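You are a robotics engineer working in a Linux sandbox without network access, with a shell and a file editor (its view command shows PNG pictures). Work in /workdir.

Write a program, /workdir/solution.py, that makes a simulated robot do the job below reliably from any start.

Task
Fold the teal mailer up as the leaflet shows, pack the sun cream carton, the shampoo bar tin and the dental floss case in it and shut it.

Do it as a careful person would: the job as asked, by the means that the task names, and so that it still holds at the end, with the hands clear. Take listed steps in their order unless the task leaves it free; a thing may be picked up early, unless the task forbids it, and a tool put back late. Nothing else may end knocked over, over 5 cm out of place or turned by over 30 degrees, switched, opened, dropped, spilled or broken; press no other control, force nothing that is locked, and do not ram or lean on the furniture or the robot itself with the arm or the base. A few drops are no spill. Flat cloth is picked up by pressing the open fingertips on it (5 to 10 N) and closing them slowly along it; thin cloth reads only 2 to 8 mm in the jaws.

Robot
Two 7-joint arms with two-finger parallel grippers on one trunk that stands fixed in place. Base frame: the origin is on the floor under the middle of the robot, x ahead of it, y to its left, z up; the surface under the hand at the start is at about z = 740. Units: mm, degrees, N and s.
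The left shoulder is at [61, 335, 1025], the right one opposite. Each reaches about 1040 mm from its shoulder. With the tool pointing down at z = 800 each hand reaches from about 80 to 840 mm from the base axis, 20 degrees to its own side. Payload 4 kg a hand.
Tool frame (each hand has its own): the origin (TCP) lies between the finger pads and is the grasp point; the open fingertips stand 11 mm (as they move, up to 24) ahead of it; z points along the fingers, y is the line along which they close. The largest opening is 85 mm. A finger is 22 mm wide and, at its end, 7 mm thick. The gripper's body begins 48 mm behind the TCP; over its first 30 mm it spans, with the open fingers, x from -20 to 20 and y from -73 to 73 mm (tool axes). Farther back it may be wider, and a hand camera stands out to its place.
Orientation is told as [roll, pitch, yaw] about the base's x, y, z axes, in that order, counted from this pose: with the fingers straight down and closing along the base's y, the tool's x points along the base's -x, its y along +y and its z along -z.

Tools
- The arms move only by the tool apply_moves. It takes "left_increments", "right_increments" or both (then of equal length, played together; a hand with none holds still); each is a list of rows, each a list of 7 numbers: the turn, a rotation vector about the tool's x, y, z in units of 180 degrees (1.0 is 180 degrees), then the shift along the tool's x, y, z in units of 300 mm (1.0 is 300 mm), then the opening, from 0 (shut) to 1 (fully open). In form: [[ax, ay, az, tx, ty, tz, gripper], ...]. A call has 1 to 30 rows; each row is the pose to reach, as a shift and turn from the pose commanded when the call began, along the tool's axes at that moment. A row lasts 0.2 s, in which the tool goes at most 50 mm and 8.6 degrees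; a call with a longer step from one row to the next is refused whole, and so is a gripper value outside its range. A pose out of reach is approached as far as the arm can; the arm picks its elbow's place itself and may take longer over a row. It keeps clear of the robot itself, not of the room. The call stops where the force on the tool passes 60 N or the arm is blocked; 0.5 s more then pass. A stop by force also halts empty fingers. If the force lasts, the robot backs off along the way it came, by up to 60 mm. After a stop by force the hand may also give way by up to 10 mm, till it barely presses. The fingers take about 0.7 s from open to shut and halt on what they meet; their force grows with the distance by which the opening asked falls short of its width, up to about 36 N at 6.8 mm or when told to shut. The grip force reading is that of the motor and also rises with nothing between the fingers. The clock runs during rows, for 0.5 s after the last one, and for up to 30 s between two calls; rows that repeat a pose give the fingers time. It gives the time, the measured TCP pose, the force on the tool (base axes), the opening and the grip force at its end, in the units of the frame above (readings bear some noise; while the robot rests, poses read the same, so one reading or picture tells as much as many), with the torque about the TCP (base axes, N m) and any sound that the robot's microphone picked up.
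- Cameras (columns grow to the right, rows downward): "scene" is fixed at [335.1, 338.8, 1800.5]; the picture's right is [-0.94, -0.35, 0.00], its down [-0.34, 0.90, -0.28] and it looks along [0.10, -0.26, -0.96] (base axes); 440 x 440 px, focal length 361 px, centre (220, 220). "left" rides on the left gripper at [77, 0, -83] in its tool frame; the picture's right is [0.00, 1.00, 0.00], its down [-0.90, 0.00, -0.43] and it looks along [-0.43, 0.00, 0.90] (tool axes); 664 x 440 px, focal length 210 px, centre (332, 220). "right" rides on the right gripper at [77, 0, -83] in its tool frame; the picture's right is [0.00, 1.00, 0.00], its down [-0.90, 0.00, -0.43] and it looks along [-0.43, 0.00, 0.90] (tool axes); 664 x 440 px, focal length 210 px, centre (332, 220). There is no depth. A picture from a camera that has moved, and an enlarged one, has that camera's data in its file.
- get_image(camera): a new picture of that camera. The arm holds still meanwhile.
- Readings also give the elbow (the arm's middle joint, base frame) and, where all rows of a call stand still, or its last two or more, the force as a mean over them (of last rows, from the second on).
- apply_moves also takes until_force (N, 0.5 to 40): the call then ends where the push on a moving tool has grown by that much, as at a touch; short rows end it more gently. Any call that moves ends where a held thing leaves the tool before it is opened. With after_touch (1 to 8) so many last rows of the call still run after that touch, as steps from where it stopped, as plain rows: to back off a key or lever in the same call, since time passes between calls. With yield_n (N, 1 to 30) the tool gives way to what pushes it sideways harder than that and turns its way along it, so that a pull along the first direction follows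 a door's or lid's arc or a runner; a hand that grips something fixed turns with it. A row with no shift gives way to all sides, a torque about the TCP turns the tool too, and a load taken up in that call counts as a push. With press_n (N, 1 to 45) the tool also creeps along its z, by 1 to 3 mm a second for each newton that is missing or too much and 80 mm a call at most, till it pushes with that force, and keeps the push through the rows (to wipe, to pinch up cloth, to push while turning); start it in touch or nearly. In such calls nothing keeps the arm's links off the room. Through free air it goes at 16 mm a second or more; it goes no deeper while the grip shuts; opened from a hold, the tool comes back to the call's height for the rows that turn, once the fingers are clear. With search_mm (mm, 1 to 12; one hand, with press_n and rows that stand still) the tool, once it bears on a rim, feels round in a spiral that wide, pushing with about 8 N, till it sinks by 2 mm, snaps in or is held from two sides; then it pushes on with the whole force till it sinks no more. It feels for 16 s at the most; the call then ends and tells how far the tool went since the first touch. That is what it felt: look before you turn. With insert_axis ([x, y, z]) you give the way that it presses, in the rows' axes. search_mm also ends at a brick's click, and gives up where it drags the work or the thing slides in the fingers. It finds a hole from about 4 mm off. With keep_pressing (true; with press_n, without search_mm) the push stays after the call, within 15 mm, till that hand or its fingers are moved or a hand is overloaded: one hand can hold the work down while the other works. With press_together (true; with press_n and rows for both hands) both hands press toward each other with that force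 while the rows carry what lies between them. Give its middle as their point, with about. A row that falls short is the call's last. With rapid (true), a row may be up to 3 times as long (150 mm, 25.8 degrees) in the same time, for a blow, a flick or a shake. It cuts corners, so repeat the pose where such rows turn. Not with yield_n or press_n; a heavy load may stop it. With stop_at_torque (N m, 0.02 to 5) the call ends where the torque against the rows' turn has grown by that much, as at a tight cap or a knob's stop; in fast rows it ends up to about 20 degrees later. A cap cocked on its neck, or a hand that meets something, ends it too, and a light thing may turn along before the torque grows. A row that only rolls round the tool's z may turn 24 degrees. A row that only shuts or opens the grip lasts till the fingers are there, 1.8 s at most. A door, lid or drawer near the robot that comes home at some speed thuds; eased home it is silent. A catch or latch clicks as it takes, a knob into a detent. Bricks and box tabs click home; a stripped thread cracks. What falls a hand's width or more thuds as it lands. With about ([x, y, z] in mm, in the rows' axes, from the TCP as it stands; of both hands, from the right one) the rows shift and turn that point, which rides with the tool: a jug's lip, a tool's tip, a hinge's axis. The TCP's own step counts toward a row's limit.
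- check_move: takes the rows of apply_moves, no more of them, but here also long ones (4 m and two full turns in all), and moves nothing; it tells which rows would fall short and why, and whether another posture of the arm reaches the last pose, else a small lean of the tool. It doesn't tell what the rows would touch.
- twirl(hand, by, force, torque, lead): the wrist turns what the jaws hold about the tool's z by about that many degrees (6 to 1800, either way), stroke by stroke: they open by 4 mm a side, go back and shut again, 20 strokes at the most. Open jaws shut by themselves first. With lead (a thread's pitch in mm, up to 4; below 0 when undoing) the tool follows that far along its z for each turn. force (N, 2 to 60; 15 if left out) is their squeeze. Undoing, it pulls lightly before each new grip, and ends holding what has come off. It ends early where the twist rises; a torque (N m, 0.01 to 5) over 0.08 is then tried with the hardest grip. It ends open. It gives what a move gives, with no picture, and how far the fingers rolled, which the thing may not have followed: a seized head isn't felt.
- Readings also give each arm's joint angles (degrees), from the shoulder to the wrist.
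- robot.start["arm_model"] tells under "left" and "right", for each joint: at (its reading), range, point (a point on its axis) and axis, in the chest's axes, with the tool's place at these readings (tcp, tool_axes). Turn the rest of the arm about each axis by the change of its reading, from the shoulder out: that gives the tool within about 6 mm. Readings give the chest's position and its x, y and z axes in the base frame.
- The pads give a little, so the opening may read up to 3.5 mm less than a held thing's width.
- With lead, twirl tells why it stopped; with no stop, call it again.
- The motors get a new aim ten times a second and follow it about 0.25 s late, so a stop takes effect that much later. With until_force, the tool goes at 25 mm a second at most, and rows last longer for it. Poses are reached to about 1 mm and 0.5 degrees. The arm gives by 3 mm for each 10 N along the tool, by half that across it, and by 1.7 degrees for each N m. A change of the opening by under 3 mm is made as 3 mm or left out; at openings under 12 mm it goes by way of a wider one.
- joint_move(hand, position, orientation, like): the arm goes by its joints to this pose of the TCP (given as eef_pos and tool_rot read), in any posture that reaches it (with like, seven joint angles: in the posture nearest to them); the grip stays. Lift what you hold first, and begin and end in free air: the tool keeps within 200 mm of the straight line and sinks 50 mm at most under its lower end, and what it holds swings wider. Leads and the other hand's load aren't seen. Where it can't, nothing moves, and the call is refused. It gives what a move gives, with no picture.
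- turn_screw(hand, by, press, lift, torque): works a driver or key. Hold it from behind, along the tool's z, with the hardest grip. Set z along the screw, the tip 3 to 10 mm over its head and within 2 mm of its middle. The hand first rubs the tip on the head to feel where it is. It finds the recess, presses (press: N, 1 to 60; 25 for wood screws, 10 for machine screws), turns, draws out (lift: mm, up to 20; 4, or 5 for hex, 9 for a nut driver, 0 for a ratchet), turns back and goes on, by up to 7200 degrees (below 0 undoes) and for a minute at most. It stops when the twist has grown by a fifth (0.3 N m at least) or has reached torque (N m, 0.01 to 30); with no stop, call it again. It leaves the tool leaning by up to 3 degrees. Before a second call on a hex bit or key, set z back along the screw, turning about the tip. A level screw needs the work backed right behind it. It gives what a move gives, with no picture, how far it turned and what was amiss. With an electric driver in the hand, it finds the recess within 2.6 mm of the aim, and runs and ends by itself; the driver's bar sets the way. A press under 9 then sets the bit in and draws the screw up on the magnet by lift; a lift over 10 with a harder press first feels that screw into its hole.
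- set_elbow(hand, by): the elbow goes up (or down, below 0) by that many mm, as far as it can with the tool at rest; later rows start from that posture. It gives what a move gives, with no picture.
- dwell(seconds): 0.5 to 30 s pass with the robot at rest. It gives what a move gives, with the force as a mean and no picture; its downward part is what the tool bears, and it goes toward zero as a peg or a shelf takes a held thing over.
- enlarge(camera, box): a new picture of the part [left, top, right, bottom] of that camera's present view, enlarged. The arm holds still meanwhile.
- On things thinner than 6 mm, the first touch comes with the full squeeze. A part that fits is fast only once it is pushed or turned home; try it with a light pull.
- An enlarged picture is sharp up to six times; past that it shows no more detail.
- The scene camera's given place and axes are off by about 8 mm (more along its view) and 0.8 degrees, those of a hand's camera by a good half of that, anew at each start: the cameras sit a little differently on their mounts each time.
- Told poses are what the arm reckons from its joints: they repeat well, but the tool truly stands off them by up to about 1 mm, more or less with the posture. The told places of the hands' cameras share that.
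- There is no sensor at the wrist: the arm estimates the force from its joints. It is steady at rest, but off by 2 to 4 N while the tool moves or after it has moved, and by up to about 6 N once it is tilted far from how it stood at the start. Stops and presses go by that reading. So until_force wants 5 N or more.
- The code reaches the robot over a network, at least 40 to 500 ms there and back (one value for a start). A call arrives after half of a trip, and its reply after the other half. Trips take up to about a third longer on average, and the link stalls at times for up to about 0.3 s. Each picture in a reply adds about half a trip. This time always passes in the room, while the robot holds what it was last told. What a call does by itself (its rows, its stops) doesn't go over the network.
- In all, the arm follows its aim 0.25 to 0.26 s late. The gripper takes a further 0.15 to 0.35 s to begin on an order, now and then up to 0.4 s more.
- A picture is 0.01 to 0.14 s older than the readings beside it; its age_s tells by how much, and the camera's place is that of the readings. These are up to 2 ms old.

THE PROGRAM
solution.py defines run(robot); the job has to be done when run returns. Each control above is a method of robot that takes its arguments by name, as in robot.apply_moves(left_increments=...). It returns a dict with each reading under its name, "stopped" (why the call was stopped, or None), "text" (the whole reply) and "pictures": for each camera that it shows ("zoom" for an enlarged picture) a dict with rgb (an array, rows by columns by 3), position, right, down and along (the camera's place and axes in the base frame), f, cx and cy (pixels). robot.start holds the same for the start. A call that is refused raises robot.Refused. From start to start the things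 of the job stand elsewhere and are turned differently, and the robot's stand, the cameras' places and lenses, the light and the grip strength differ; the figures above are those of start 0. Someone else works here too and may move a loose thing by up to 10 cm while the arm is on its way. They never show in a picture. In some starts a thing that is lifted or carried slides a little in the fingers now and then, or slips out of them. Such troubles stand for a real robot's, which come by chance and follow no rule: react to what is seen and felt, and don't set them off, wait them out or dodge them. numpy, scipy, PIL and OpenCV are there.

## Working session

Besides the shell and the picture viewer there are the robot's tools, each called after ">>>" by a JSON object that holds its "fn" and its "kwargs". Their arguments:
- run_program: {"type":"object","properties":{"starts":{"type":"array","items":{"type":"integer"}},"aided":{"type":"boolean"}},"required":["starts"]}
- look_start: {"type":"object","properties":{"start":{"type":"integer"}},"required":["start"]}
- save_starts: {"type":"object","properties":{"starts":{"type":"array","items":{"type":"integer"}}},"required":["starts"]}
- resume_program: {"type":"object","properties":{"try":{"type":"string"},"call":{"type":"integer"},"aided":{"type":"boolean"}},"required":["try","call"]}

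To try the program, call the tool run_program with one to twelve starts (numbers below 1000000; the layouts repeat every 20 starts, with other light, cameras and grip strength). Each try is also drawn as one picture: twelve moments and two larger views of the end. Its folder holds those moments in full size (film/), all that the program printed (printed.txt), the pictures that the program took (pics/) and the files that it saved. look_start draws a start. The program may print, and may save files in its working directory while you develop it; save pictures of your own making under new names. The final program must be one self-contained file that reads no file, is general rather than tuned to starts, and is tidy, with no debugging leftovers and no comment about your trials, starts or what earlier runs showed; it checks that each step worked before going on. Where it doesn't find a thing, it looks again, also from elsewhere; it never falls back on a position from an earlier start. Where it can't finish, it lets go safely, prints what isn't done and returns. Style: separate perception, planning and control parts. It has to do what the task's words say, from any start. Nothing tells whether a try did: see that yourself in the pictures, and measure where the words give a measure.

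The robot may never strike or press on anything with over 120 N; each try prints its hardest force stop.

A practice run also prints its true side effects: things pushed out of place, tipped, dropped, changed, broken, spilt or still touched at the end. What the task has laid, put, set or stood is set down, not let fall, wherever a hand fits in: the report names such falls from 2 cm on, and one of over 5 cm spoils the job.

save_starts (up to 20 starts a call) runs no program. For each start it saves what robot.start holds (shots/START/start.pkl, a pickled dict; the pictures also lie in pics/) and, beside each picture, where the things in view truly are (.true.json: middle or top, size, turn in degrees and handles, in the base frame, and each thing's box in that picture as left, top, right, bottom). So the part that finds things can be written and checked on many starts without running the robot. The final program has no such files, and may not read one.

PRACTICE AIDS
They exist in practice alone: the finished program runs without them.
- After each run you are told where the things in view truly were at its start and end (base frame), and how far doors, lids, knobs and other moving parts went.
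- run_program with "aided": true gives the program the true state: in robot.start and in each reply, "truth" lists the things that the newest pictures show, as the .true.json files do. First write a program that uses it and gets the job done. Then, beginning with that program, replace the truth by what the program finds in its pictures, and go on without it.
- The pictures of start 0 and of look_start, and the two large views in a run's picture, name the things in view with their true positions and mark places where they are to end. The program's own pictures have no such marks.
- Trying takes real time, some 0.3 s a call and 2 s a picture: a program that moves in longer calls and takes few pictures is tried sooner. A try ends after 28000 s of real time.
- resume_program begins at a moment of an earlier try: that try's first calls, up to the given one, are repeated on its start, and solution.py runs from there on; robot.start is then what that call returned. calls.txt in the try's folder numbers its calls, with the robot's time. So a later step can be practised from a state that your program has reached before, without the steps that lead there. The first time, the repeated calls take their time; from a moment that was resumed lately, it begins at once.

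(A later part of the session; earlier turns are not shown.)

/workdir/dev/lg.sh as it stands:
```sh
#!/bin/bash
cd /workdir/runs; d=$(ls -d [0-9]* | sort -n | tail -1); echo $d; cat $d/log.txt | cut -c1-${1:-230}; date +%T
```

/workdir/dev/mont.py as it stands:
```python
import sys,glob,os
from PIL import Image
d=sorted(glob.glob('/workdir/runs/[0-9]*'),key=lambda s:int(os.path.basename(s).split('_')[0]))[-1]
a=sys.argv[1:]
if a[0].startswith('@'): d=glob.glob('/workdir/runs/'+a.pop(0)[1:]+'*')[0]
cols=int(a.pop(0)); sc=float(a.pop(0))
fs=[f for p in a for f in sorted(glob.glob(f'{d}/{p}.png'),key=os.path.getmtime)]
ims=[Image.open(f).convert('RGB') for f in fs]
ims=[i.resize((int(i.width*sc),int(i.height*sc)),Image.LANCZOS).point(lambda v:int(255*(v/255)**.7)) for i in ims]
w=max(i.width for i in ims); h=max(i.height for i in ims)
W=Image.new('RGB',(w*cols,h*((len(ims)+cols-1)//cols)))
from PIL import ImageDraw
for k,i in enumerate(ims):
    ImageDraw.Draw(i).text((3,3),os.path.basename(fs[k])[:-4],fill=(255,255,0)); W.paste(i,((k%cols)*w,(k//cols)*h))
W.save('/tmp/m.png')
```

```bash
cd /workdir/dev; cat xlib.py model.py
```

```text
import numpy as np, pickle, time
from PIL import Image
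from scipy.spatial.transform import Rotation as Rot, Slerp
R0=np.diag([-1.,1.,-1.])
def rpy2R(a): return Rot.from_euler('xyz',a,degrees=True).as_matrix()@R0
def R2rpy(R): return Rot.from_matrix(R@R0).as_euler('xyz',degrees=True)
def rot(axis,deg):
    a=np.array(axis,float); return Rot.from_rotvec(a/np.linalg.norm(a)*np.radians(deg)).as_matrix()
def frame(z,y):
    z=np.array(z,float); z/=np.linalg.norm(z); y=np.array(y,float); y-=z*(y@z); y/=np.linalg.norm(y)
    return np.column_stack([np.cross(y,z),y,z])
def sv(r,n,c='zoom'):
    Image.fromarray(r['pictures'][c]['rgb']).save(n+'.png')
    pickle.dump({'pic':dict(r['pictures'][c]),'truth':r.get('truth')},open(n+'.pkl','wb'))

SH={'teal mailer back wall':'B','teal mailer front wall':'F','teal mailer lid':'Lid','teal mailer tuck flap':'T'}
for s_,c_ in (('left','l'),('right','r')):
    for n_,a_ in (('back ear','BE'),('front ear','FE'),('outer wall','O'),('wall top','W'),('inner wall','I'),('lid wing','G')):
        SH['teal mailer %s %s'%(s_,n_)]=c_+a_
np.set_printoptions(precision=1,suppress=True,linewidth=200)
def P(*a):
    with open('log.txt','a') as f: print(*a,file=f)
class X:
    def __init__(s,robot):
        s.robot=robot; s.r=robot.start; s.th={}; s.cmd={}; s.g={}; s.n=0
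        s.K={h:Kin(ARM[h]) for h in ARM}
        for h in ('left','right'):
            s.sync(h); w=s.r[h+'_width']; s.g[h]=0. if w<6 else min(1.,w/85.)
        s.upd(s.r)
    def upd(s,r):
        if 'left_eef_pos' in r: s.r=r
        for l in r.get('text','').split('\n'):
            if any(k in l for k in ('click','sound','thud','hear')): P('   SOUND',l,[k for k in r if k[:4] not in ('left','righ')])
        s.cur={}
        for t in r.get('truth') or []: s.th[t['name']]=t; s.cur[t['name']]=t
        return r
    def meas(s,h): return np.array(s.r[h+'_eef_pos']),rpy2R(s.r[h+'_tool_rot'])
    def sync(s,h): s.cmd[h]=s.meas(h)
    def setframe(s):
        t=s.th['teal mailer']; c=np.array(t['centre']); c[2]=740
        a=np.radians(t['yaw']+90)
        s.o=c; s.M=rot([0,0,1],np.degrees(a))
    def W(s,p): return s.o+s.M@np.array(p,float)
    def L(s,p): return s.M.T@(np.array(p,float)-s.o)
    def pose(s,tip,z,y,d=24.):
        R=s.M@frame(z,y); return (s.W(tip)-d*R[:,2],R)
    def tip(s,h,d=24.):
        p,R=s.meas(h); return s.L(p+d*R[:,2])
    def force(s,h): return s.M.T@np.array(s.r.get(h+'_mean force',s.r[h+'_wrist_force']))
    def ang(s):
        m=s.cur.get('teal mailer')
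        return ' '.join('%s=%.0f'%(SH[n],t['now']) for n,t in sorted(s.cur.items(),key=lambda a:SH.get(a[0],'')) if n in SH and abs(t['now'])>.4)+(' | box %s yaw %.0f tilt %s'%(s.L(m['centre']),m['yaw'],m['tilt']) if m else '')
    def log(s,tag='',hs=('left','right')):
        P('%s t=%.0f'%(tag,s.r['t']),*['%s tip%s F%s w%.0f'%(h[0].upper(),s.tip(h),s.force(h),s.r[h+'_width']) for h in hs],'|',s.ang(),(s.r['stopped'] or '')[:0 if 'as much as' in (s.r['stopped'] or '') else 200],s.r.get('sound','') or '')
        with open('q.txt','a') as f: print(tag,*[s.q(h).round() for h in ('left','right')],file=f)
    def look(s,name=None,cam='scene',box=None):
        r=s.robot.enlarge(camera=cam,box=box) if box else s.robot.get_image(camera=cam)
        st=s.r; s.upd(r); s.r=st
        if name: sv(r,name,'zoom' if box else cam)
        return r
    def zoom(s,name,ctr=(20,0,50),half=230):
        p=s.robot.start['pictures'].get('scene') or s.scene
        d=s.W(ctr)-np.array(p['position']); z=d@np.array(p['along'])
        x=d@np.array(p['right'])/z*p['f']+p['cx']; y=d@np.array(p['down'])/z*p['f']+p['cy']; k=half/z*p['f']
        return s.look(name,'scene',[int(max(0,x-k)),int(max(0,y-k)),int(min(440,x+k)),int(min(440,y+k))])
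    def jm(s,h,pose,like=None):
        kw={} if like is None else {'like':list(like)}
        s.upd(s.robot.joint_move(hand=h,position=[float(v) for v in pose[0]],orientation=[float(v) for v in R2rpy(pose[1])],**kw)); s.sync(h)
    def move(s,left=None,right=None,step=30.,astep=8.,hold=0,**kw):
        """each: list of (p,R) or (p,R,g); equal length if both."""
        W={h:(w if isinstance(w,list) else [w]) for h,w in (('left',left),('right',right)) if w is not None}
        n=max(len(w) for w in W.values()); rows={h:[] for h in W}
        cur={h:s.cmd[h]+(s.g[h],) for h in W}
        for i in range(n):
            tg={h:(lambda a,h=h:a if len(a)==3 else a+(cur[h][2],))(tuple(W[h][min(i,len(W[h])-1)])) for h in W}
            m=1
            for h in W:
                m=max(m,int(np.ceil(np.linalg.norm(tg[h][0]-cur[h][0])/step)),int(np.ceil(np.degrees(Rot.from_matrix(cur[h][1].T@tg[h][1]).magnitude())/astep)))
            for h in W:
                rv=Rot.from_matrix(cur[h][1].T@tg[h][1]).as_rotvec()
                for k in range(1,m+1):
                    f=k/m; rows[h].append((cur[h][0]*(1-f)+tg[h][0]*f,cur[h][1]@Rot.from_rotvec(rv*f).as_matrix(),cur[h][2]*(1-f)+tg[h][2]*f))
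            cur=tg
        for h in W: rows[h]+=[rows[h][-1]]*hold
        N=len(next(iter(rows.values()))); checkrows(s,rows)
        for a in range(0,N,30):
            args={}
            for h in W:
                p0,R0_=s.cmd[h]
                args[h+'_increments']=[[float(v) for v in list(Rot.from_matrix(R0_.T@R).as_rotvec()/np.pi)+list(R0_.T@(p-p0)/300)+[np.clip(g,0,1)]] for p,R,g in rows[h][a:a+30]]
            r=s.upd(s.robot.apply_moves(**args,**kw))
            for h in W:
                p,R,g=rows[h][a:a+30][-1]; s.cmd[h]=(p,R); s.g[h]=g
                if r['stopped'] or 'press_n' in kw or 'yield_n' in kw: s.sync(h)
            for h in W:
                e=np.linalg.norm(s.meas(h)[0]-s.cmd[h][0])
                if e>5+.7*np.linalg.norm(s.force(h)): P('SHORT',h,round(e),s.q(h)); s.sync(h)
            if r['stopped']: break
        return r
    def q(s,h): return np.array(s.r[h+'_joint angles'])
    def home(s,h,pose):
        q,ok=s.K[h].ik(pose,[0,30,0,90,0,60,45],centre=2.); s.jm(h,pose,q)
    def go(s,h,pose,then=None):
        best=None; rs=np.random.RandomState(0); K=s.K[h]
        for i in range(12):
            q,ok=K.ik(pose,np.clip(s.q(h)+(rs.randn(7)*[30,20,40,10,60,20,90] if i else 0),K.rng[:,0],K.rng[:,1]),centre=3.)
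            if not ok: continue
            sl=K.slack(q); q2=q
            for p in then or []:
                q2,ok=K.ik(p,q2); sl=min(sl,K.slack(q2)) if ok else -50
            sc=min(sl,25)-.03*np.abs(q-s.q(h)).sum()-.1*max(0,1200-K.fk(q)[2][3][2])
            if best is None or sc>best[0]: best=(sc,q)
        s.jm(h,pose,best[1])
    def press(s,h,n,axis=(0,0,-1),rows=6):
        R=s.cmd[h][1]; g=s.g[h]
        s.upd(s.robot.apply_moves(**{h+'_increments':[[0,0,0,0,0,0,g]]*rows},press_n=n,keep_pressing=True,insert_axis=[float(v) for v in R.T@s.M@np.array(axis,float)])); s.sync(h)
    def mv(s,h,w,**kw): return s.move(**{h:w},**kw)
    def grip(s,h,g,n=4): return s.mv(h,s.cmd[h]+(g,),hold=n)
    def shift(s,h,d,**kw): return s.mv(h,(s.cmd[h][0]+s.M@np.array(d,float),s.cmd[h][1]),**kw)
DOWN=[0,0,-1]
def lean(du,dv,deg):
    d=np.array([du,dv,0.]); d/=np.linalg.norm(d); a=np.radians(deg)
    return -d*np.sin(a)+np.array([0,0,-np.cos(a)])
class Kin:
    def __init__(s,m,chest=(0,0,1024.9)):
        s.at=np.array(m['at']); s.rng=np.array(m['range']); s.pt=np.array(m['point'])+chest
        ax=np.array(m['axis']); s.ax=ax/np.linalg.norm(ax,axis=1)[:,None]
        s.tcp=np.array(m['tcp'])+chest; U,_,V=np.linalg.svd(np.array(m['tool_axes']).T); s.R=U@V
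        s.K=[np.array([[0,-a[2],a[1]],[a[2],0,-a[0]],[-a[1],a[0],0]]) for a in s.ax]; s.K2=[k@k for k in s.K]
    def fk(s,q):
        R=np.eye(3); t=np.zeros(3); P=np.zeros((7,3)); A=np.zeros((7,3))
        d=np.radians(np.asarray(q)-s.at); sn=np.sin(d); cs=np.cos(d)
        for i in range(7):
            P[i]=R@s.pt[i]+t; A[i]=R@s.ax[i]
            R=R@(np.eye(3)+sn[i]*s.K[i]+(1-cs[i])*s.K2[i]); t=P[i]-R@s.pt[i]
        return R@s.tcp+t,R@s.R,P,A
    def ik(s,pose,q,it=60,margin=4,centre=0.):
        q=np.array(q,float); lo=s.rng[:,0]+margin; hi=s.rng[:,1]-margin
        for k in range(it):
            p,R,P,A=s.fk(q)
            e=np.r_[(pose[0]-p)/300,Rot.from_matrix(pose[1]@R.T).as_rotvec()]
            if np.abs(e).max()<5e-4 and (centre==0 or k>it//2): return q,True
            J=np.vstack([np.cross(A,p-P).T/300,A.T]); w=np.ones(7)
            for _ in range(2):
                Jw=J*w; Ji=Jw.T@np.linalg.inv(Jw@Jw.T+1e-4*np.eye(6)); dq=np.degrees(Ji@e)*w
                if centre and k<=it//2:
                    z=(2*q-lo-hi)/(hi-lo); dq+=(np.eye(7)-Ji@Jw)@(-centre*z**7)*w
                bad=((q+dq<lo)&(dq<0))|((q+dq>hi)&(dq>0))
                if not bad.any(): break
                w[bad]=0
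            q=np.clip(q+dq*min(1,20/max(1e-9,np.abs(dq).max())),lo,hi)
        return q,False
    def slack(s,q): return np.minimum(q-s.rng[:,0],s.rng[:,1]-q).min()

ARM={'left': {'at': [7.16, 20.66, -30.66, 83.41, 10.56, 78.81, 141.76], 'range': [[-175.0, 175.0], [-126.0, 126.0], [-175.0, 175.0], [2.0, 145.0], [-175.0, 175.0], [-117.0, 117.0], [-175.0, 175.0]], 'point': [[60.0, 330.0, -128.4], [60.7, 335.3, 0.0], [135.1, 332.4, 196.9], [205.0, 318.1, 394.9], [361.9, 186.4, 355.6], [443.4, 122.0, 335.0], [443.3, 121.8, 167.5]], 'axis': [[0.0, 0.0, -1.0], [0.1247, 0.9922, 0.0], [0.35, -0.044, 0.9357], [0.5807, 0.794, -0.1799], [0.7703, -0.6074, -0.194], [0.6191, 0.7853, -0.0002], [-0.0001, -0.0001, -1.0]], 'slides': [False, False, False, False, False, False, False], 'tcp': [443.3, 121.8, 25.5], 'tool_axes': [[-1.0, 0.0003, 0.0001], [0.0003, 1.0, -0.0001], [-0.0001, -0.0001, -1.0]]}, 'right': {'at': [-25.67, 27.05, -53.87, 90.44, 22.54, 74.02, 148.46], 'range': [[-175.0, 175.0], [-126.0, 126.0], [-175.0, 175.0], [2.0, 145.0], [-175.0, 175.0], [-117.0, 117.0], [-175.0, 175.0]], 'point': [[60.0, -330.0, -128.4], [57.7, -334.8, 0.0], [141.1, -382.0, 187.4], [224.9, -418.1, 377.1], [393.2, -308.1, 322.1], [480.0, -254.7, 293.0], [480.1, -254.8, 125.5]], 'axis': [[0.0, 0.0, 1.0], [0.4331, 0.9013, 0.0], [-0.4098, 0.197, -0.8906], [-0.393, 0.843, 0.3673], [-0.82, -0.502, 0.275], [-0.5225, 0.8526, -0.0013], [-0.0009, 0.001, 1.0]], 'slides': [False, False, False, False, False, False, False], 'tcp': [480.2, -254.9, -16.5], 'tool_axes': [[-1.0, 0.0008, -0.0009], [0.0008, 1.0, -0.001], [0.0009, -0.001, -1.0]]}}

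def tipz(w): return 24-56.9+np.sqrt(57.15**2-(w/2-5.2)**2)

# ---- blank model: name -> (parent, hinge point, hinge axis, outline (u,v))
def _panels():
    D={'base':(None,None,None,[(-66.5,-108.5),(66.5,-108.5),(66.5,108.5),(-66.5,108.5)]),
       'F':('base',(-66.5,0),(0,1),[(-66.5,-107),(-66.5,107),(-139.5,107),(-139.5,-107)]),
       'B':('base',(66.5,0),(0,-1),[(66.5,-107),(138.7,-107),(138.7,107),(66.5,107)]),
       'Lid':('B',(138.7,0),(0,-1),[(138.7,-98.5),(268.6,-98.5),(268.6,98.5),(138.7,98.5)]),
       'T':('Lid',(268.6,0),(0,-1),[(268.6,-93.5),(318,-93.5),(331,-87),(337,-74),(337,74),(331,87),(318,93.5),(268.6,93.5)])}
    for c,s in (('l',1),('r',-1)):
        m=lambda L:[(u,s*v) for u,v in L]
        ear=[(71,105),(135.5,105),(133.5,145),(121,170),(75,170),(71,166)]
        D[c+'BE']=('B',(0,105*s),(s,0),m(ear)); D[c+'FE']=('F',(0,105*s),(s,0),m([(-u,v) for u,v in ear]))
        D[c+'O']=('base',(0,108.5*s),(s,0),m([(-69.5,108.5),(69.5,108.5),(69.5,181.4),(-69.5,181.4)]))
        D[c+'W']=(c+'O',(0,181.4*s),(s,0),m([(-65,181.4),(65,181.4),(65,188.6),(-65,188.6)]))
        D[c+'I']=(c+'W',(0,188.6*s),(s,0),m([(-65,188.6),(65,188.6),(61.5,262),(-61.5,262)]))
        D[c+'G']=('Lid',(0,97.3*s),(s,0),m([(140,97.3),(264,97.3),(239,164),(197,164),(177,152),(158,135),(145,116)]))
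    return D
PAN=_panels()
def blank(ang):
    T={}
    for n,(par,hp,ax,_) in PAN.items():
        if par is None: T[n]=(np.eye(3),np.zeros(3)); continue
        R=rot([ax[0],ax[1],0],ang.get(n,0)); h=np.array([hp[0],hp[1],1.5]); Rp,tp=T[par]
        T[n]=(Rp@R,Rp@(h-R@h)+tp)
    return T
def on(ang,n,u,v,w=1.5):
    R,t=blank(ang)[n]; return R@np.array([u,v,w])+t
def pdist(pts,poly):
    """distance of 3d points (panel coordinates) to the panel's mid-plane polygon"""
    a=np.array(poly,float); b=np.roll(a,-1,0); e=b-a; p=pts[:,None,:2]-a
    t=np.clip((p*e).sum(2)/(e*e).sum(1),0,1); d=np.linalg.norm(p-t[...,None]*e,axis=2).min(1)
    cr=e[:,0]*p[...,1]-e[:,1]*p[...,0]; d[(cr>=0).all(1)|(cr<=0).all(1)]=0
    return np.hypot(d,pts[:,2]-1.5)
def gspheres(w):
    """(x,y,z,r,part): part 0 pad, 1 linkage, 2 body, 3 camera"""
    h=w/2; tz=tipz(w); S=[]; f=w/85
    for s in (1,-1):
        for x in (-7.5,0,7.5):
            for z in np.arange(tz-3.5,tz-38,-6): S.append((x,s*(h+3.5),z,3.5,0))
        for x in (-5,5):
            for z in (tz-13,tz-22,tz-31): S.append((x,s*(h+7),z,6,1))
        a=np.array([h+8,tz-38]); b=np.array([h+24,tz-49]); c=np.array([np.interp(f,[0,.5,1],[56,61,69]),np.interp(f,[0,.5,1],[-65,-74,-92])])
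        for x in (-12,12):
            for p in [a,(a+b)/2,b]+[b+(c-b)*k for k in (.25,.5,.75,1)]+[c+(np.array([32,-100])-c)*k for k in (.35,.7)]: S.append((x,s*p[0],p[1],7,1))
            for k in (.25,.5,.75): p=a+(np.array([13,-62])-a)*k; S.append((x,s*p[0],p[1],7,1))
    for y in (-18,0,18):
        for z in (-68,-88): S.append((0,y,z,20,2))
    for z in (-112,-132): S.append((0,0,z,37.5,2))
    for z in range(-160,-311,-30): S.append((0,0,z,47,2))
    for z in (-96,-111): S.append((-45,0,z,12,2))
    for x in (50,70,84): S.append((x,0,-100,16,3))
    for y in (-28,0,28): S.append((58,y,-155,23,3))
    return np.array(S)
def hand_pts(pose,w):
    S=gspheres(w); return pose[0]+S[:,:3]@pose[1].T,S[:,3],S[:,4]
def arm_pts(K,q):
    p,R,Pj,A=K.fk(q); L=[Pj[0],Pj[1],Pj[3],Pj[5]]
    o=np.array([a+(b-a)*k for a,b in zip(L,L[1:]) for k in np.linspace(0,1,9)])
    return o,np.full(len(o),50.)
def clear_blank(pts,r,ang,skip=()):
    out={}
    for n,(R,t) in blank(ang).items():
        if n not in skip: out[n]=pdist((pts-t)@R,PAN[n][3])-r-1.5
    return out

def aim(z,cam):
    z=np.array(z,float); z/=np.linalg.norm(z); c=np.array(cam,float); c=c-z*(c@z); c/=np.linalg.norm(c)
    return np.column_stack([c,np.cross(z,c),z])
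def side(s,el):
    """tool axis coming in from side s (+1 left) at this elevation"""
    e=np.radians(el); return np.array([0,-s*np.cos(e),-np.sin(e)])
def G(x,p,R,d=0.,g=None):
    """pose from box-frame point (d ahead of the TCP) and box-frame rotation"""
    Rw=x.M@R; o=(x.W(p)-d*Rw[:,2],Rw)
    return o if g is None else o+(g,)
def hh(x,a,b):
    pa,ra,_=hand_pts(a[:2],a[2]*85); pb,rb,_=hand_pts(b[:2],b[2]*85)
    return (np.linalg.norm(pa[:,None]-pb,axis=2)-ra[:,None]-rb).min()
def ht(a):
    p,r,k=hand_pts(a[:2],a[2]*85); m=(k>0)&(p[:,0]+r>255)
    return (p[m,2]-r[m]).min()-740 if m.any() else 99
def checkrows(x,rows):
    n=len(next(iter(rows.values()))); get=lambda h,i:rows[h][i] if h in rows else x.cmd[h]+(x.g[h],)
    c=min((hh(x,get('left',i),get('right',i)),i) for i in range(n))
    if c[0]<6: P('  !hands %.0f row %d/%d'%(c[0],c[1],n))
    for h in rows:
        c=min((ht(r),i) for i,r in enumerate(rows[h]))
        if c[0]<2: P('  !table %s %.0f row %d/%d'%(h,c[0],c[1],n))
HAND={1:'left',-1:'right'}
```

```bash
cd /workdir/dev; cat st.py
```

```text
EDGE={3:222,6:207,0:222,8:285,4:315,19:210,1:250,16:265}
def pull(x,edge):
    xg=max(336,edge+139.5-28)
    a0=np.degrees(np.arctan2(x.M[1,0],x.M[0,0])); o=x.o.copy(); M=x.M
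    g=np.array([xg,o[1]+55*np.sin(np.radians(a0)),740])
    d={s:x.W([0,s*215,0])[0]-xg for s in (1,-1)}
    e={s:1 if (d[1]+d[-1])/2+.74*(d[s]-d[-s])/2>0 else -1 for s in d}
    R={s:aim(lean(0,s,14),[0,-s,0]) for s in (1,-1)}
    for s in R: x.home(HAND[s],(np.array([450,s*300+80,1000.]),R[s]))
    for w,st in ((80,45),(12,30),(2.6,4)): x.move(**{HAND[s]:G(x,[e[s]*85,s*212,w],R[s],24,0) for s in R},step=st)
    x.log('down %s'%e); W={s:[] for s in R}
    for f in np.linspace(0,1,7):
        x.o=o+(g-o)*f; x.M=rot([0,0,1],a0*(1-f))
        for s in R: W[s].append(G(x,[e[s]*71,s*212,2.6],R[s],24))
    x.move(**{HAND[s]:W[s] for s in R},step=12,astep=3,hold=2); x.log('pulled')
    x.move(**{HAND[s]:[G(x,[e[s]*80,s*212,6],R[s],24),G(x,[e[s]*80,s*215,120],R[s],24)] for s in R}); x.log('up')
def front(x,top=148,v=-40):
    RL=aim(lean(1,.8,45),[0,0,1])
    zl=lean(-1,0,12)
    def lp(u,w,zl=zl):
        R=aim(zl,[-1,0,0]); return G(x,np.array([u,v,w])+11*R[:,0],R,24)
    def arc(a,r=52):
        a=np.radians(a); return lp(-66.5-r*np.cos(a)-1.5*np.sin(a),1.5+r*np.sin(a)-1.5*np.cos(a),DOWN)
    x.move(left=G(x,[45,v+10,40],RL,24),right=lp(-148,60),step=45)
    x.mv('left',G(x,[45,v+10,13],RL,24)); x.press('left',32); x.log('press')
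    x.mv('right',[lp(-143,8),lp(-138,-20),lp(-130,-20)]+[lp(u,w) for u,w in [(-129,-8),(-127,2),(-122,10),(-115,20),(-105,28),(-92,35)]],hold=1); x.log('arc')
    x.mv('right',[arc(a) for a in list(range(90,top,10))+[top]],hold=2); x.log('push')
    x.upd(x.robot.dwell(seconds=5)); x.log('held')
    x.mv('right',[arc(a) for a in range(top,79,-10)]+[lp(-100,55,DOWN),lp(-100,130,DOWN)],hold=1); x.log('rel')
    x.mv('left',[G(x,[55,v+20,60],RL,24),G(x,[60,230,200],aim(lean(0,1,30),[1,0,0]),24)],step=45); x.log('away')
def holdR(s): return aim(lean(0,s,22),[0,-s,0])
def hold_pose(x,s,g=None,up=0):
    R=holdR(s); return G(x,np.array([-66.5,s*48,58])-R[:,2]*up,R,0,g)
def hold(x,s):
    h=HAND[s]
    x.mv(h,[hold_pose(x,s,.6,70),hold_pose(x,s,.6)],step=40); x.grip(h,0,2); x.log('hold',[h])
def carry(x,s,o,a=0):
    x.o=np.array([o[0],o[1],740.]); x.M=rot([0,0,1],a)
    x.mv(HAND[s],hold_pose(x,s),step=20,hold=1); x.log('carried',[HAND[s]])
def rolled(s,rho,pitch=0,pv=263):
    """box turned up on side s about the other side's edge, then pitched back about the front hinge"""
    Q=rot([s,0,0],rho); c=np.array([0,-s*pv,0]); t=c-Q@c
    Pq=rot([0,1,0],pitch); f=np.array([-66.5,0,1.5])
    return (Q,t),(Q@Pq,Q@(f-Pq@f)+t)
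def back(x,top=145):
    RH=holdR(-1); ph=np.array([-66.5,-48,58]); f=np.array([-66.5,0,1.5])
    def both(rho,B,L,Gw,g,out=0,fr=0):
        (Q,t),(Q2,t2)=rolled(1,rho,.44*rho)
        Fq=rot([0,1,0],fr)
        R,tt=blank({'B':B,'Lid':L,'lG':Gw})['lG']
        return G(x,Q@(Fq@(ph-f)+f)+t,Q@Fq@RH),G(x,Q2@(R@[213,148+out,1.5]+tt)+t2,Q2@R@aim([0,-1,0],[1,0,0]),0,g)
    def play(L,**kw): x.move(right=[a for a,b in L],left=[b for a,b in L],**kw)
    a,b=both(18,0,0,0,.7,70)
    x.mv('left',(b[0]+[0,0,60],b[1],.7),step=45)
    x.mv('right',a,step=10,hold=1); x.log('rolled'); x.zoom('a',(50,50,0),330)
    x.mv('left',[b,both(18,0,0,0,.7)[1]]); x.grip('left',0,2); x.log('wing')
    play([both(18*(1-k),40*k,8*min(1,3*k),10*k,0) for k in np.linspace(0,1,7)[1:]],hold=1); x.log('40')
    play([both(0,B,8*(90-B)/50,10*(90-B)/50,0) for B in range(50,91,10)],hold=1); x.log('90')
    play([both(0,B,(90-B)*.9,0,0,fr=-10*(B-90)/40) for B in range(100,131,10)],hold=1); x.log('130')
    play([both(0,B,(90-B)*.9,0,0,fr=-10) for B in (138,top)],hold=2); x.log('top'); x.zoom('b',(50,50,0),330)
    x.upd(x.robot.dwell(seconds=5)); x.log('held')
    play([both(0,B,-25+(B-85)/(top-85)*((90-top)*.9+25),0,0) for B in np.linspace(top,85,7)],hold=1); x.log('back')
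    x.grip('left',.7,2); x.mv('left',both(0,85,-25,0,.7,80)[1]); x.log('let go'); x.zoom('c',(50,50,0),330)
def ear(x,s,e,phi=160,w=40):
    h=HAND[s]; R=aim(side(s,15),[0,0,1])
    def at(a,b,g):
        return G(x,[e*(66.5-(a-g/2)),s*b,w],R,tipz(g),g/85)
    x.mv(h,[at(-48,215,85),at(-48,148,85)],step=45)
    arc=[at(-15,148,85),at(15,146,85),at(34,131,85),at(44,107,85),at(40,84,85),at(33,67,70)]
    g=45*np.tan(np.radians(180-phi))+3
    x.mv(h,arc,step=15); x.log('ear swept',[h])
    x.mv(h,[at(24,60,36),at(g-1.5,60,g)],step=5,hold=3); x.log('ear squeezed',[h])
    x.mv(h,[at(48,62,49.5),at(48,112,51),at(48,190,85)],step=15); x.log('ear done',[h])
def finger(x,s,b,w,el,g,u=0,cmd=None):
    """inner fingertip at (b,w)"""
    R=aim(side(s,el),[1,0,0]); e=np.radians(el)
    return G(x,[u,s*(b+g/2*np.sin(e)),w-g/2*np.cos(e)],R,tipz(g),g/85 if cmd is None else cmd)
def roll_pose(x,s,rho,pv):
    (Q,t),_=rolled(s,rho,0,pv); return G(x,Q@np.array([-66.5,-s*48,58])+t,Q@holdR(-s))
def park(x,s,g=None):
    return G(x,[0,s*270,200],aim(lean(0,s,35),[0,-s,0]),0,g)
def release(x,s):
    h=HAND[s]; x.grip(h,.5,2); x.mv(h,[hold_pose(x,s,.5,90),park(x,s,.5)],step=45); x.log('released',[h])
def grab(x,s):
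    h=HAND[s]; x.mv(h,[park(x,s,.6),hold_pose(x,s,.6,90),hold_pose(x,s,.6)],step=45); x.grip(h,0,2); x.log('hold',[h])
def wall_up(x,s,p,u=0):
    a=np.radians(p); return finger(x,s,108.5+123*np.cos(a)+6*np.sin(a),1.5+123*np.sin(a)-6*np.cos(a),max(20,p-40),0,u)
def lift_wall(x,s,roll):
    h,o=HAND[s],HAND[-s]; f=lambda *a,**k:finger(x,s,*a,**k)
    x.mv(h,[f(270,110,20,0),f(295,60,20,0)],step=45)
    x.mv(o,roll(1),step=10); x.mv(h,[f(270,45,20,0),f(215,45,20,0)]); x.log('under')
    x.mv(o,roll(0),step=10); x.log('down')
    x.mv(h,[wall_up(x,s,p) for p in (35,50,65,78,90)],step=15); x.log('90',[h])
def earpress(x,s):
    h=HAND[s]; R=aim(DOWN,[0,-s,0]); g=76
    def at(B,dw=0):
        p=on({'B':B},'B',66.5+67.4,0,1.5+32); return G(x,[p[0]-g/2,s*107,p[2]+dw],R,tipz(g),g/85)
    x.mv(h,[at(66,90),at(66,8)],step=45)
    x.mv(h,[at(66,0),at(72,-1.5),at(78,-2),at(83,-2),at(87,-2)],step=5,hold=2); x.log('earpress')
def roll_wall(x,s,u=-8):
    h=HAND[s]; f=lambda *a,**k:finger(x,s,*a,u=u,**k)
    x.mv(h,[f(88,120,55,20),f(74,112,60,55)],step=10); x.log('a45')
    x.mv(h,[f(62,95,66,64),f(57,79,70,61)],step=10); x.log('a90'); x.zoom('c',(0,60*s,50),200)
    x.mv(h,[f(58,64,75,56),f(63,52,80,49)],step=6); x.log('a120')
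    x.mv(h,[f(75,36,90,36),f(75,7,90,36)],step=6); x.log('low')
    x.mv(h,[f(86,7,90,25)],step=5,hold=2); x.log('a170')
    x.mv(h,[f(100,7,90,10,cmd=0)],step=4,hold=4); x.log('shut')
    x.grip(h,.5,3); x.mv(h,[f(84,100,90,42)]); x.log('open')
def seat(x,s,n=15):
    h=HAND[s]; R=aim(DOWN,[1,0,0])
    x.mv(h,[G(x,[-8,s*104,100],R,24,0)],hold=1); x.mv(h,[G(x,[-8,s*104,80],R,24,0)])
    for w in (74,71,68): x.mv(h,[G(x,[-8,s*104,w],R,24,0)],step=3,hold=2); x.log('seat',[h])
    x.mv(h,[G(x,[-8,s*104,110],R,24,0)]); x.log('seated',[h])
```

>>> {"fn": "resume_program", "kwargs": {"try": "030_start3", "call": 187, "aided": true}}

```text
start 3: the program ran to its end; ended at 447 s after 36 calls; force stops 0; side effects: none; picture: runs/031_start3/film.png
truly, at the start (base frame, mm): teal mailer middle [399.0, 183.0, 741.0], turned -119.0 degrees; sun cream carton middle [351.0, -182.0, 756.0], turned -88.0 degrees; teal mailer inside top [402.0, 181.0, 743.0], turned -119.0 degrees; shampoo bar tin middle [431.0, -170.0, 755.0], turned -99.0 degrees; dental floss case middle [516.0, -191.0, 754.0], turned -85.0 degrees; toiletry board middle [436.0, -183.0, 745.0], turned -91.0 degrees; teal mailer left back ear middle [553.0, 252.0, 741.0], turned to 0.0 degrees (shut 90.0, open 0.0); teal mailer left outer wall middle [469.0, 310.0, 741.0], turned to 0.0 degrees (shut 90.0, open 0.0); teal mailer back wall middle [489.0, 133.0, 741.0], turned to -0.0 degrees (shut 90.0, open 0.0); teal mailer left wall top middle [489.0, 344.0, 741.0], turned to 0.0 degrees (shut 90.0, open 0.0); teal mailer left lid wing middle [639.0, 192.0, 741.0], turned to 0.0 degrees (shut 90.0, open 0.0); teal mailer left inner wall middle [508.0, 379.0, 741.0], turned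 to 0.0 degrees (shut 90.0, open 0.0); teal mailer lid middle [578.0, 84.0, 741.0], turned to 0.0 degrees (shut 90.0, open 0.0); teal mailer left front ear middle [375.0, 350.0, 741.0], turned to -0.0 degrees (shut 90.0, open 0.0); teal mailer right lid wing middle [518.0, -26.0, 741.0], turned to 0.0 degrees (shut 90.0, open 0.0); teal mailer front wall middle [309.0, 233.0, 741.0], turned to 0.0 degrees (shut 90.0, open 0.0)
truly, at the end (base frame, mm): teal mailer middle [448.0, 120.0, 741.0], turned 0.0 degrees; teal mailer back wall middle [448.0, 186.0, 778.0], turned to 91.0 degrees (shut 90.0, open 0.0); teal mailer front wall middle [448.0, 53.0, 778.0], turned to 89.3 degrees (shut 90.0, open 0.0); teal mailer lid middle [448.0, 120.0, 812.0], turned to 91.0 degrees (shut 90.0, open 0.0); teal mailer tuck flap middle [448.0, 56.0, 777.0], turned to 88.7 degrees (shut 90.0, open 0.0); teal mailer right wall top middle [553.0, 120.0, 815.0], turned to 86.5 degrees (shut 90.0, open 0.0); teal mailer left wall top middle [343.0, 120.0, 814.0], turned to 90.8 degrees (shut 90.0, open 0.0); teal mailer right lid wing middle [546.0, 120.0, 785.0], turned to 89.2 degrees (shut 90.0, open 0.0); teal mailer left lid wing middle [351.0, 120.0, 785.0], turned to 89.2 degrees (shut 90.0, open 0.0); teal mailer right inner wall middle [550.0, 120.0, 779.0], turned to 92.9 degrees (shut 90.0, open 0.0); teal mailer left inner wall middle [347.0, 120.0, 778.0], turned to 88.6 degrees (shut 90.0, open 0.0); teal mailer right outer wall middle [557.0, 120.0, 778.0], turned to 89.6 degrees (shut 90.0, open 0.0); teal mailer left outer wall middle [340.0, 120.0, 778.0], turned to 89.6 degrees (shut 90.0, open 0.0); toiletry board middle [436.0, -183.0, 745.0], turned -91.0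 degrees; mailer leaflet middle [852.0, 77.0, 873.0], turned -88.0 degrees
truly, parts that move: teal mailer left back ear turns from 90 (shut) to 0 (open) degrees: 0 at the start, 0 to 89.6 on the way, 89.6 at the end; teal mailer left outer wall turns from 90 (shut) to 0 (open) degrees: 0 at the start, 0 to 89.6 on the way, 89.6 at the end; teal mailer back wall turns from 90 (shut) to 0 (open) degrees: -0 at the start, -0 to 91.1 on the way, 91 at the end; teal mailer left wall top turns from 90 (shut) to 0 (open) degrees: 0 at the start, 0 to 90.9 on the way, 90.8 at the end; teal mailer left lid wing turns from 90 (shut) to 0 (open) degrees: 0 at the start, 0 to 150.6 on the way, 89.2 at the end; teal mailer left inner wall turns from 90 (shut) to 0 (open) degrees: 0 at the start, 0 to 92.5 on the way, 88.6 at the end; teal mailer lid turns from 90 (shut) to 0 (open) degrees: 0 at the start, -23.7 to 91 on the way, 91 at the end; teal mailer left front ear turns from 90 (shut) to 0 (open) degrees: -0 at the start, -0 to 89.6 on the way, 89.6 at the end
```

```bash
cd /workdir/dev; ./lg.sh 350 | sed -E 's/ (l|r)(BE|FE|I|O|W)=[0-9-]+//g' | cut -c1-200; python3 mont.py 3 1 b c e l r
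```

```text
031_start3
carried t=379 R tip[-67.9 -39.9  35.7] F[-1.3  2.  -3.6] w3 | B=90 F=90 rG=80 | box [-1.7  1.   2. ] yaw -60 tilt 0  
carried t=381 R tip[-67.9 -38.1  35.8] F[-0.7  0.  -3.4] w3 | B=90 F=90 rG=80 | box [-0.6  3.1  2. ] yaw -30 tilt 0  
carried t=383 R tip[-66.7 -38.4  36. ] F[ 0.4  1.5 -0.8] w3 | B=90 F=90 rG=80 | box [-0.  2.  2.] yaw 0 tilt 0  
lid t=395 L tip[72.3  0.1 85.9] F[ 2.  -1.9  2.3] w82 R tip[-66.8   0.2  48.7] F[-0.2 -0.4 -4.6] w60 | B=91 F=90 Lid=-11 lG=81 rG=80 | box [-0.  2.  2.] yaw 0 tilt 0  
lid t=396 L tip[53.1  0.6 85.3] F[ 3.4 -2.7  2.6] w83 R tip[-67.    0.5  48.7] F[-1.1 -0.  -4.4] w60 | B=91 F=90 Lid=7 lG=81 rG=80 | box [-1.  2.  2.] yaw 0 tilt 0  
lid t=397 L tip[46.8 -0.1 82.1] F[ 4.5 -3.   3.9] w83 R tip[-67.3   0.4  48.8] F[-1.6  0.1 -4.4] w60 | B=91 F=91 Lid=20 lG=81 rG=81 | box [-2.  2.  2.] yaw 0 tilt 0  
lid t=399 L tip[46. -1. 81.] F[10.5 -0.9 13.7] w86 R tip[-69.5  -0.2  49. ] F[-5.2  1.  -4.4] w60 | B=91 F=91 Lid=23 lG=83 rG=83 | box [-5.  1.  1.] yaw 0 tilt 0  
lid t=400 L tip[39.5 -0.3 71.8] F[ 2.1 -3.1  4.8] w81 R tip[-68.2   0.2  49.2] F[-1.7  1.4 -3.8] w60 | B=91 F=91 Lid=46 T=56 lG=88 rG=88 | box [-3.  2.  1.] yaw 0 tilt 0  
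lid t=402 L tip[37.6 -0.1 71.8] F[ 2.5 -1.5  5.1] w78 R tip[-68.1   0.3  49.2] F[-1.2  1.3 -3.8] w60 | B=91 F=91 Lid=48 T=56 lG=88 rG=88 | box [-3.  2.  1.] yaw 0 tilt 0  
B up t=404 L tip[37.   0.3 72. ] F[ 0.  -1.5  5.1] w78 R tip[-80.7   0.6 152.9] F[-0.5  1.5 -3.8] w60 | B=91 F=91 Lid=48 T=60 lG=88 rG=88 | box [-4.  2.  1.] yaw 0 tilt 0  
T t=406 L tip[36.8  0.5 70.5] F[-0.7 -1.   2.5] w85 R tip[-74.1   0.4 132.1] F[-0.4  2.3 -3.2] w60 | B=91 F=91 Lid=50 T=80 lG=88 rG=88 | box [-4.  2.  1.] yaw 0 tilt 0  
T t=407 L tip[36.9  0.4 70.7] F[-0.6 -0.9  2.2] w77 R tip[-62.3   0.4 119.3] F[-1.7  1.9 -2.4] w60 | B=91 F=91 Lid=50 T=96 lG=88 rG=88 | box [-3.  2.  1.] yaw 0 tilt 0  
T t=408 L tip[37.3  0.5 70.9] F[ 0.5 -0.6  2.5] w77 R tip[-47.4   0.9 111.8] F[-0.   1.9 -3. ] w60 | B=91 F=91 Lid=52 T=111 lG=88 rG=88 | box [-0.  2.  1.] yaw 0 tilt 0  
58 t=410 L tip[38.5 -0.2 68.7] F[ 2.8 -2.2  0.2] w75 R tip[-51.2   0.4  93.7] F[-1.9  1.2 -1.7] w60 | B=91 F=91 Lid=58 T=108 lG=89 rG=89 | box [3. 1. 1.] yaw 0 tilt 0  
63 t=412 L tip[37.  -0.  68.8] F[ 4.1 -2.2  5.5] w76 R tip[-52.7   0.2  91. ] F[ 0.5  3.2 -5.2] w60 | B=91 F=91 Lid=59 T=106 lG=89 rG=89 | box [3. 1. 1.] yaw 0 tilt 0  
69 t=413 L tip[36.7  0.1 66.8] F[ 3.1 -2.1  7.2] w74 R tip[-56.8   0.6  91.9] F[ 0.2  1.4 -4.2] w60 | B=91 F=89 Lid=63 T=104 lG=89 rG=89 | box [1. 2. 1.] yaw 0 tilt 0  
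B away t=414 L tip[36.3  0.2 66.7] F[ 2.7 -2.3  7. ] w74 R tip[-122.5    0.5  139.2] F[ 2.4  0.5 -5.2] w60 | B=91 Lid=63 T=104 lG=89 rG=89 | box [-0.  2.  1.] yaw 0 tilt 0  
90 t=416 L tip[37.1  0.9 56.6] F[-0.5 -1.2  4.1] w67 R tip[-122.3    0.6  139.2] F[ 2.8 -0.9 -5.1] w60 | B=91 Lid=86 T=94 lG=89 rG=89 | box [-1.  2.  1.] yaw 0 tilt 0  
pressed t=417 L tip[37.8  0.9 54.5] F[ 0.2 -0.2  4.5] w64 R tip[-122.4    0.7  139.2] F[ 2.6 -0.2 -5.3] w60 | B=91 Lid=91 T=89 lG=89 rG=89 | box [-1.  2.  1.] yaw 0 tilt 0  
off t=425 L tip[ 83.1   0.7 142.7] F[-0.4  0.1  1.4] w67 R tip[-122.4    0.6  139.2] F[ 2.4  0.7 -5.2] w60 | B=91 F=89 Lid=91 T=89 lG=89 rG=89 | box [-1.  2.  1.] yaw 0 tilt 0  
 t=425 L tip[ 83.1   0.7 142.7] F[-0.4  0.1  1.4] w67 R tip[-122.4    0.6  139.2] F[ 2.4  0.7 -5.2] w60 | B=91 F=89 Lid=91 T=89 lG=89 rG=89 | box [-1.  2.  1.] yaw 0 tilt 0  
later t=447 L tip[ 83.1   0.7 142.8] F[-0.5  0.1  1.4] w67 R tip[-122.4    0.6  139.2] F[ 2.3  0.6 -5.2] w60 | B=91 F=89 Lid=91 T=89 lG=89 rG=89 | box [-1.  2.  1.] yaw 0 tilt 0  
06:25:03
```

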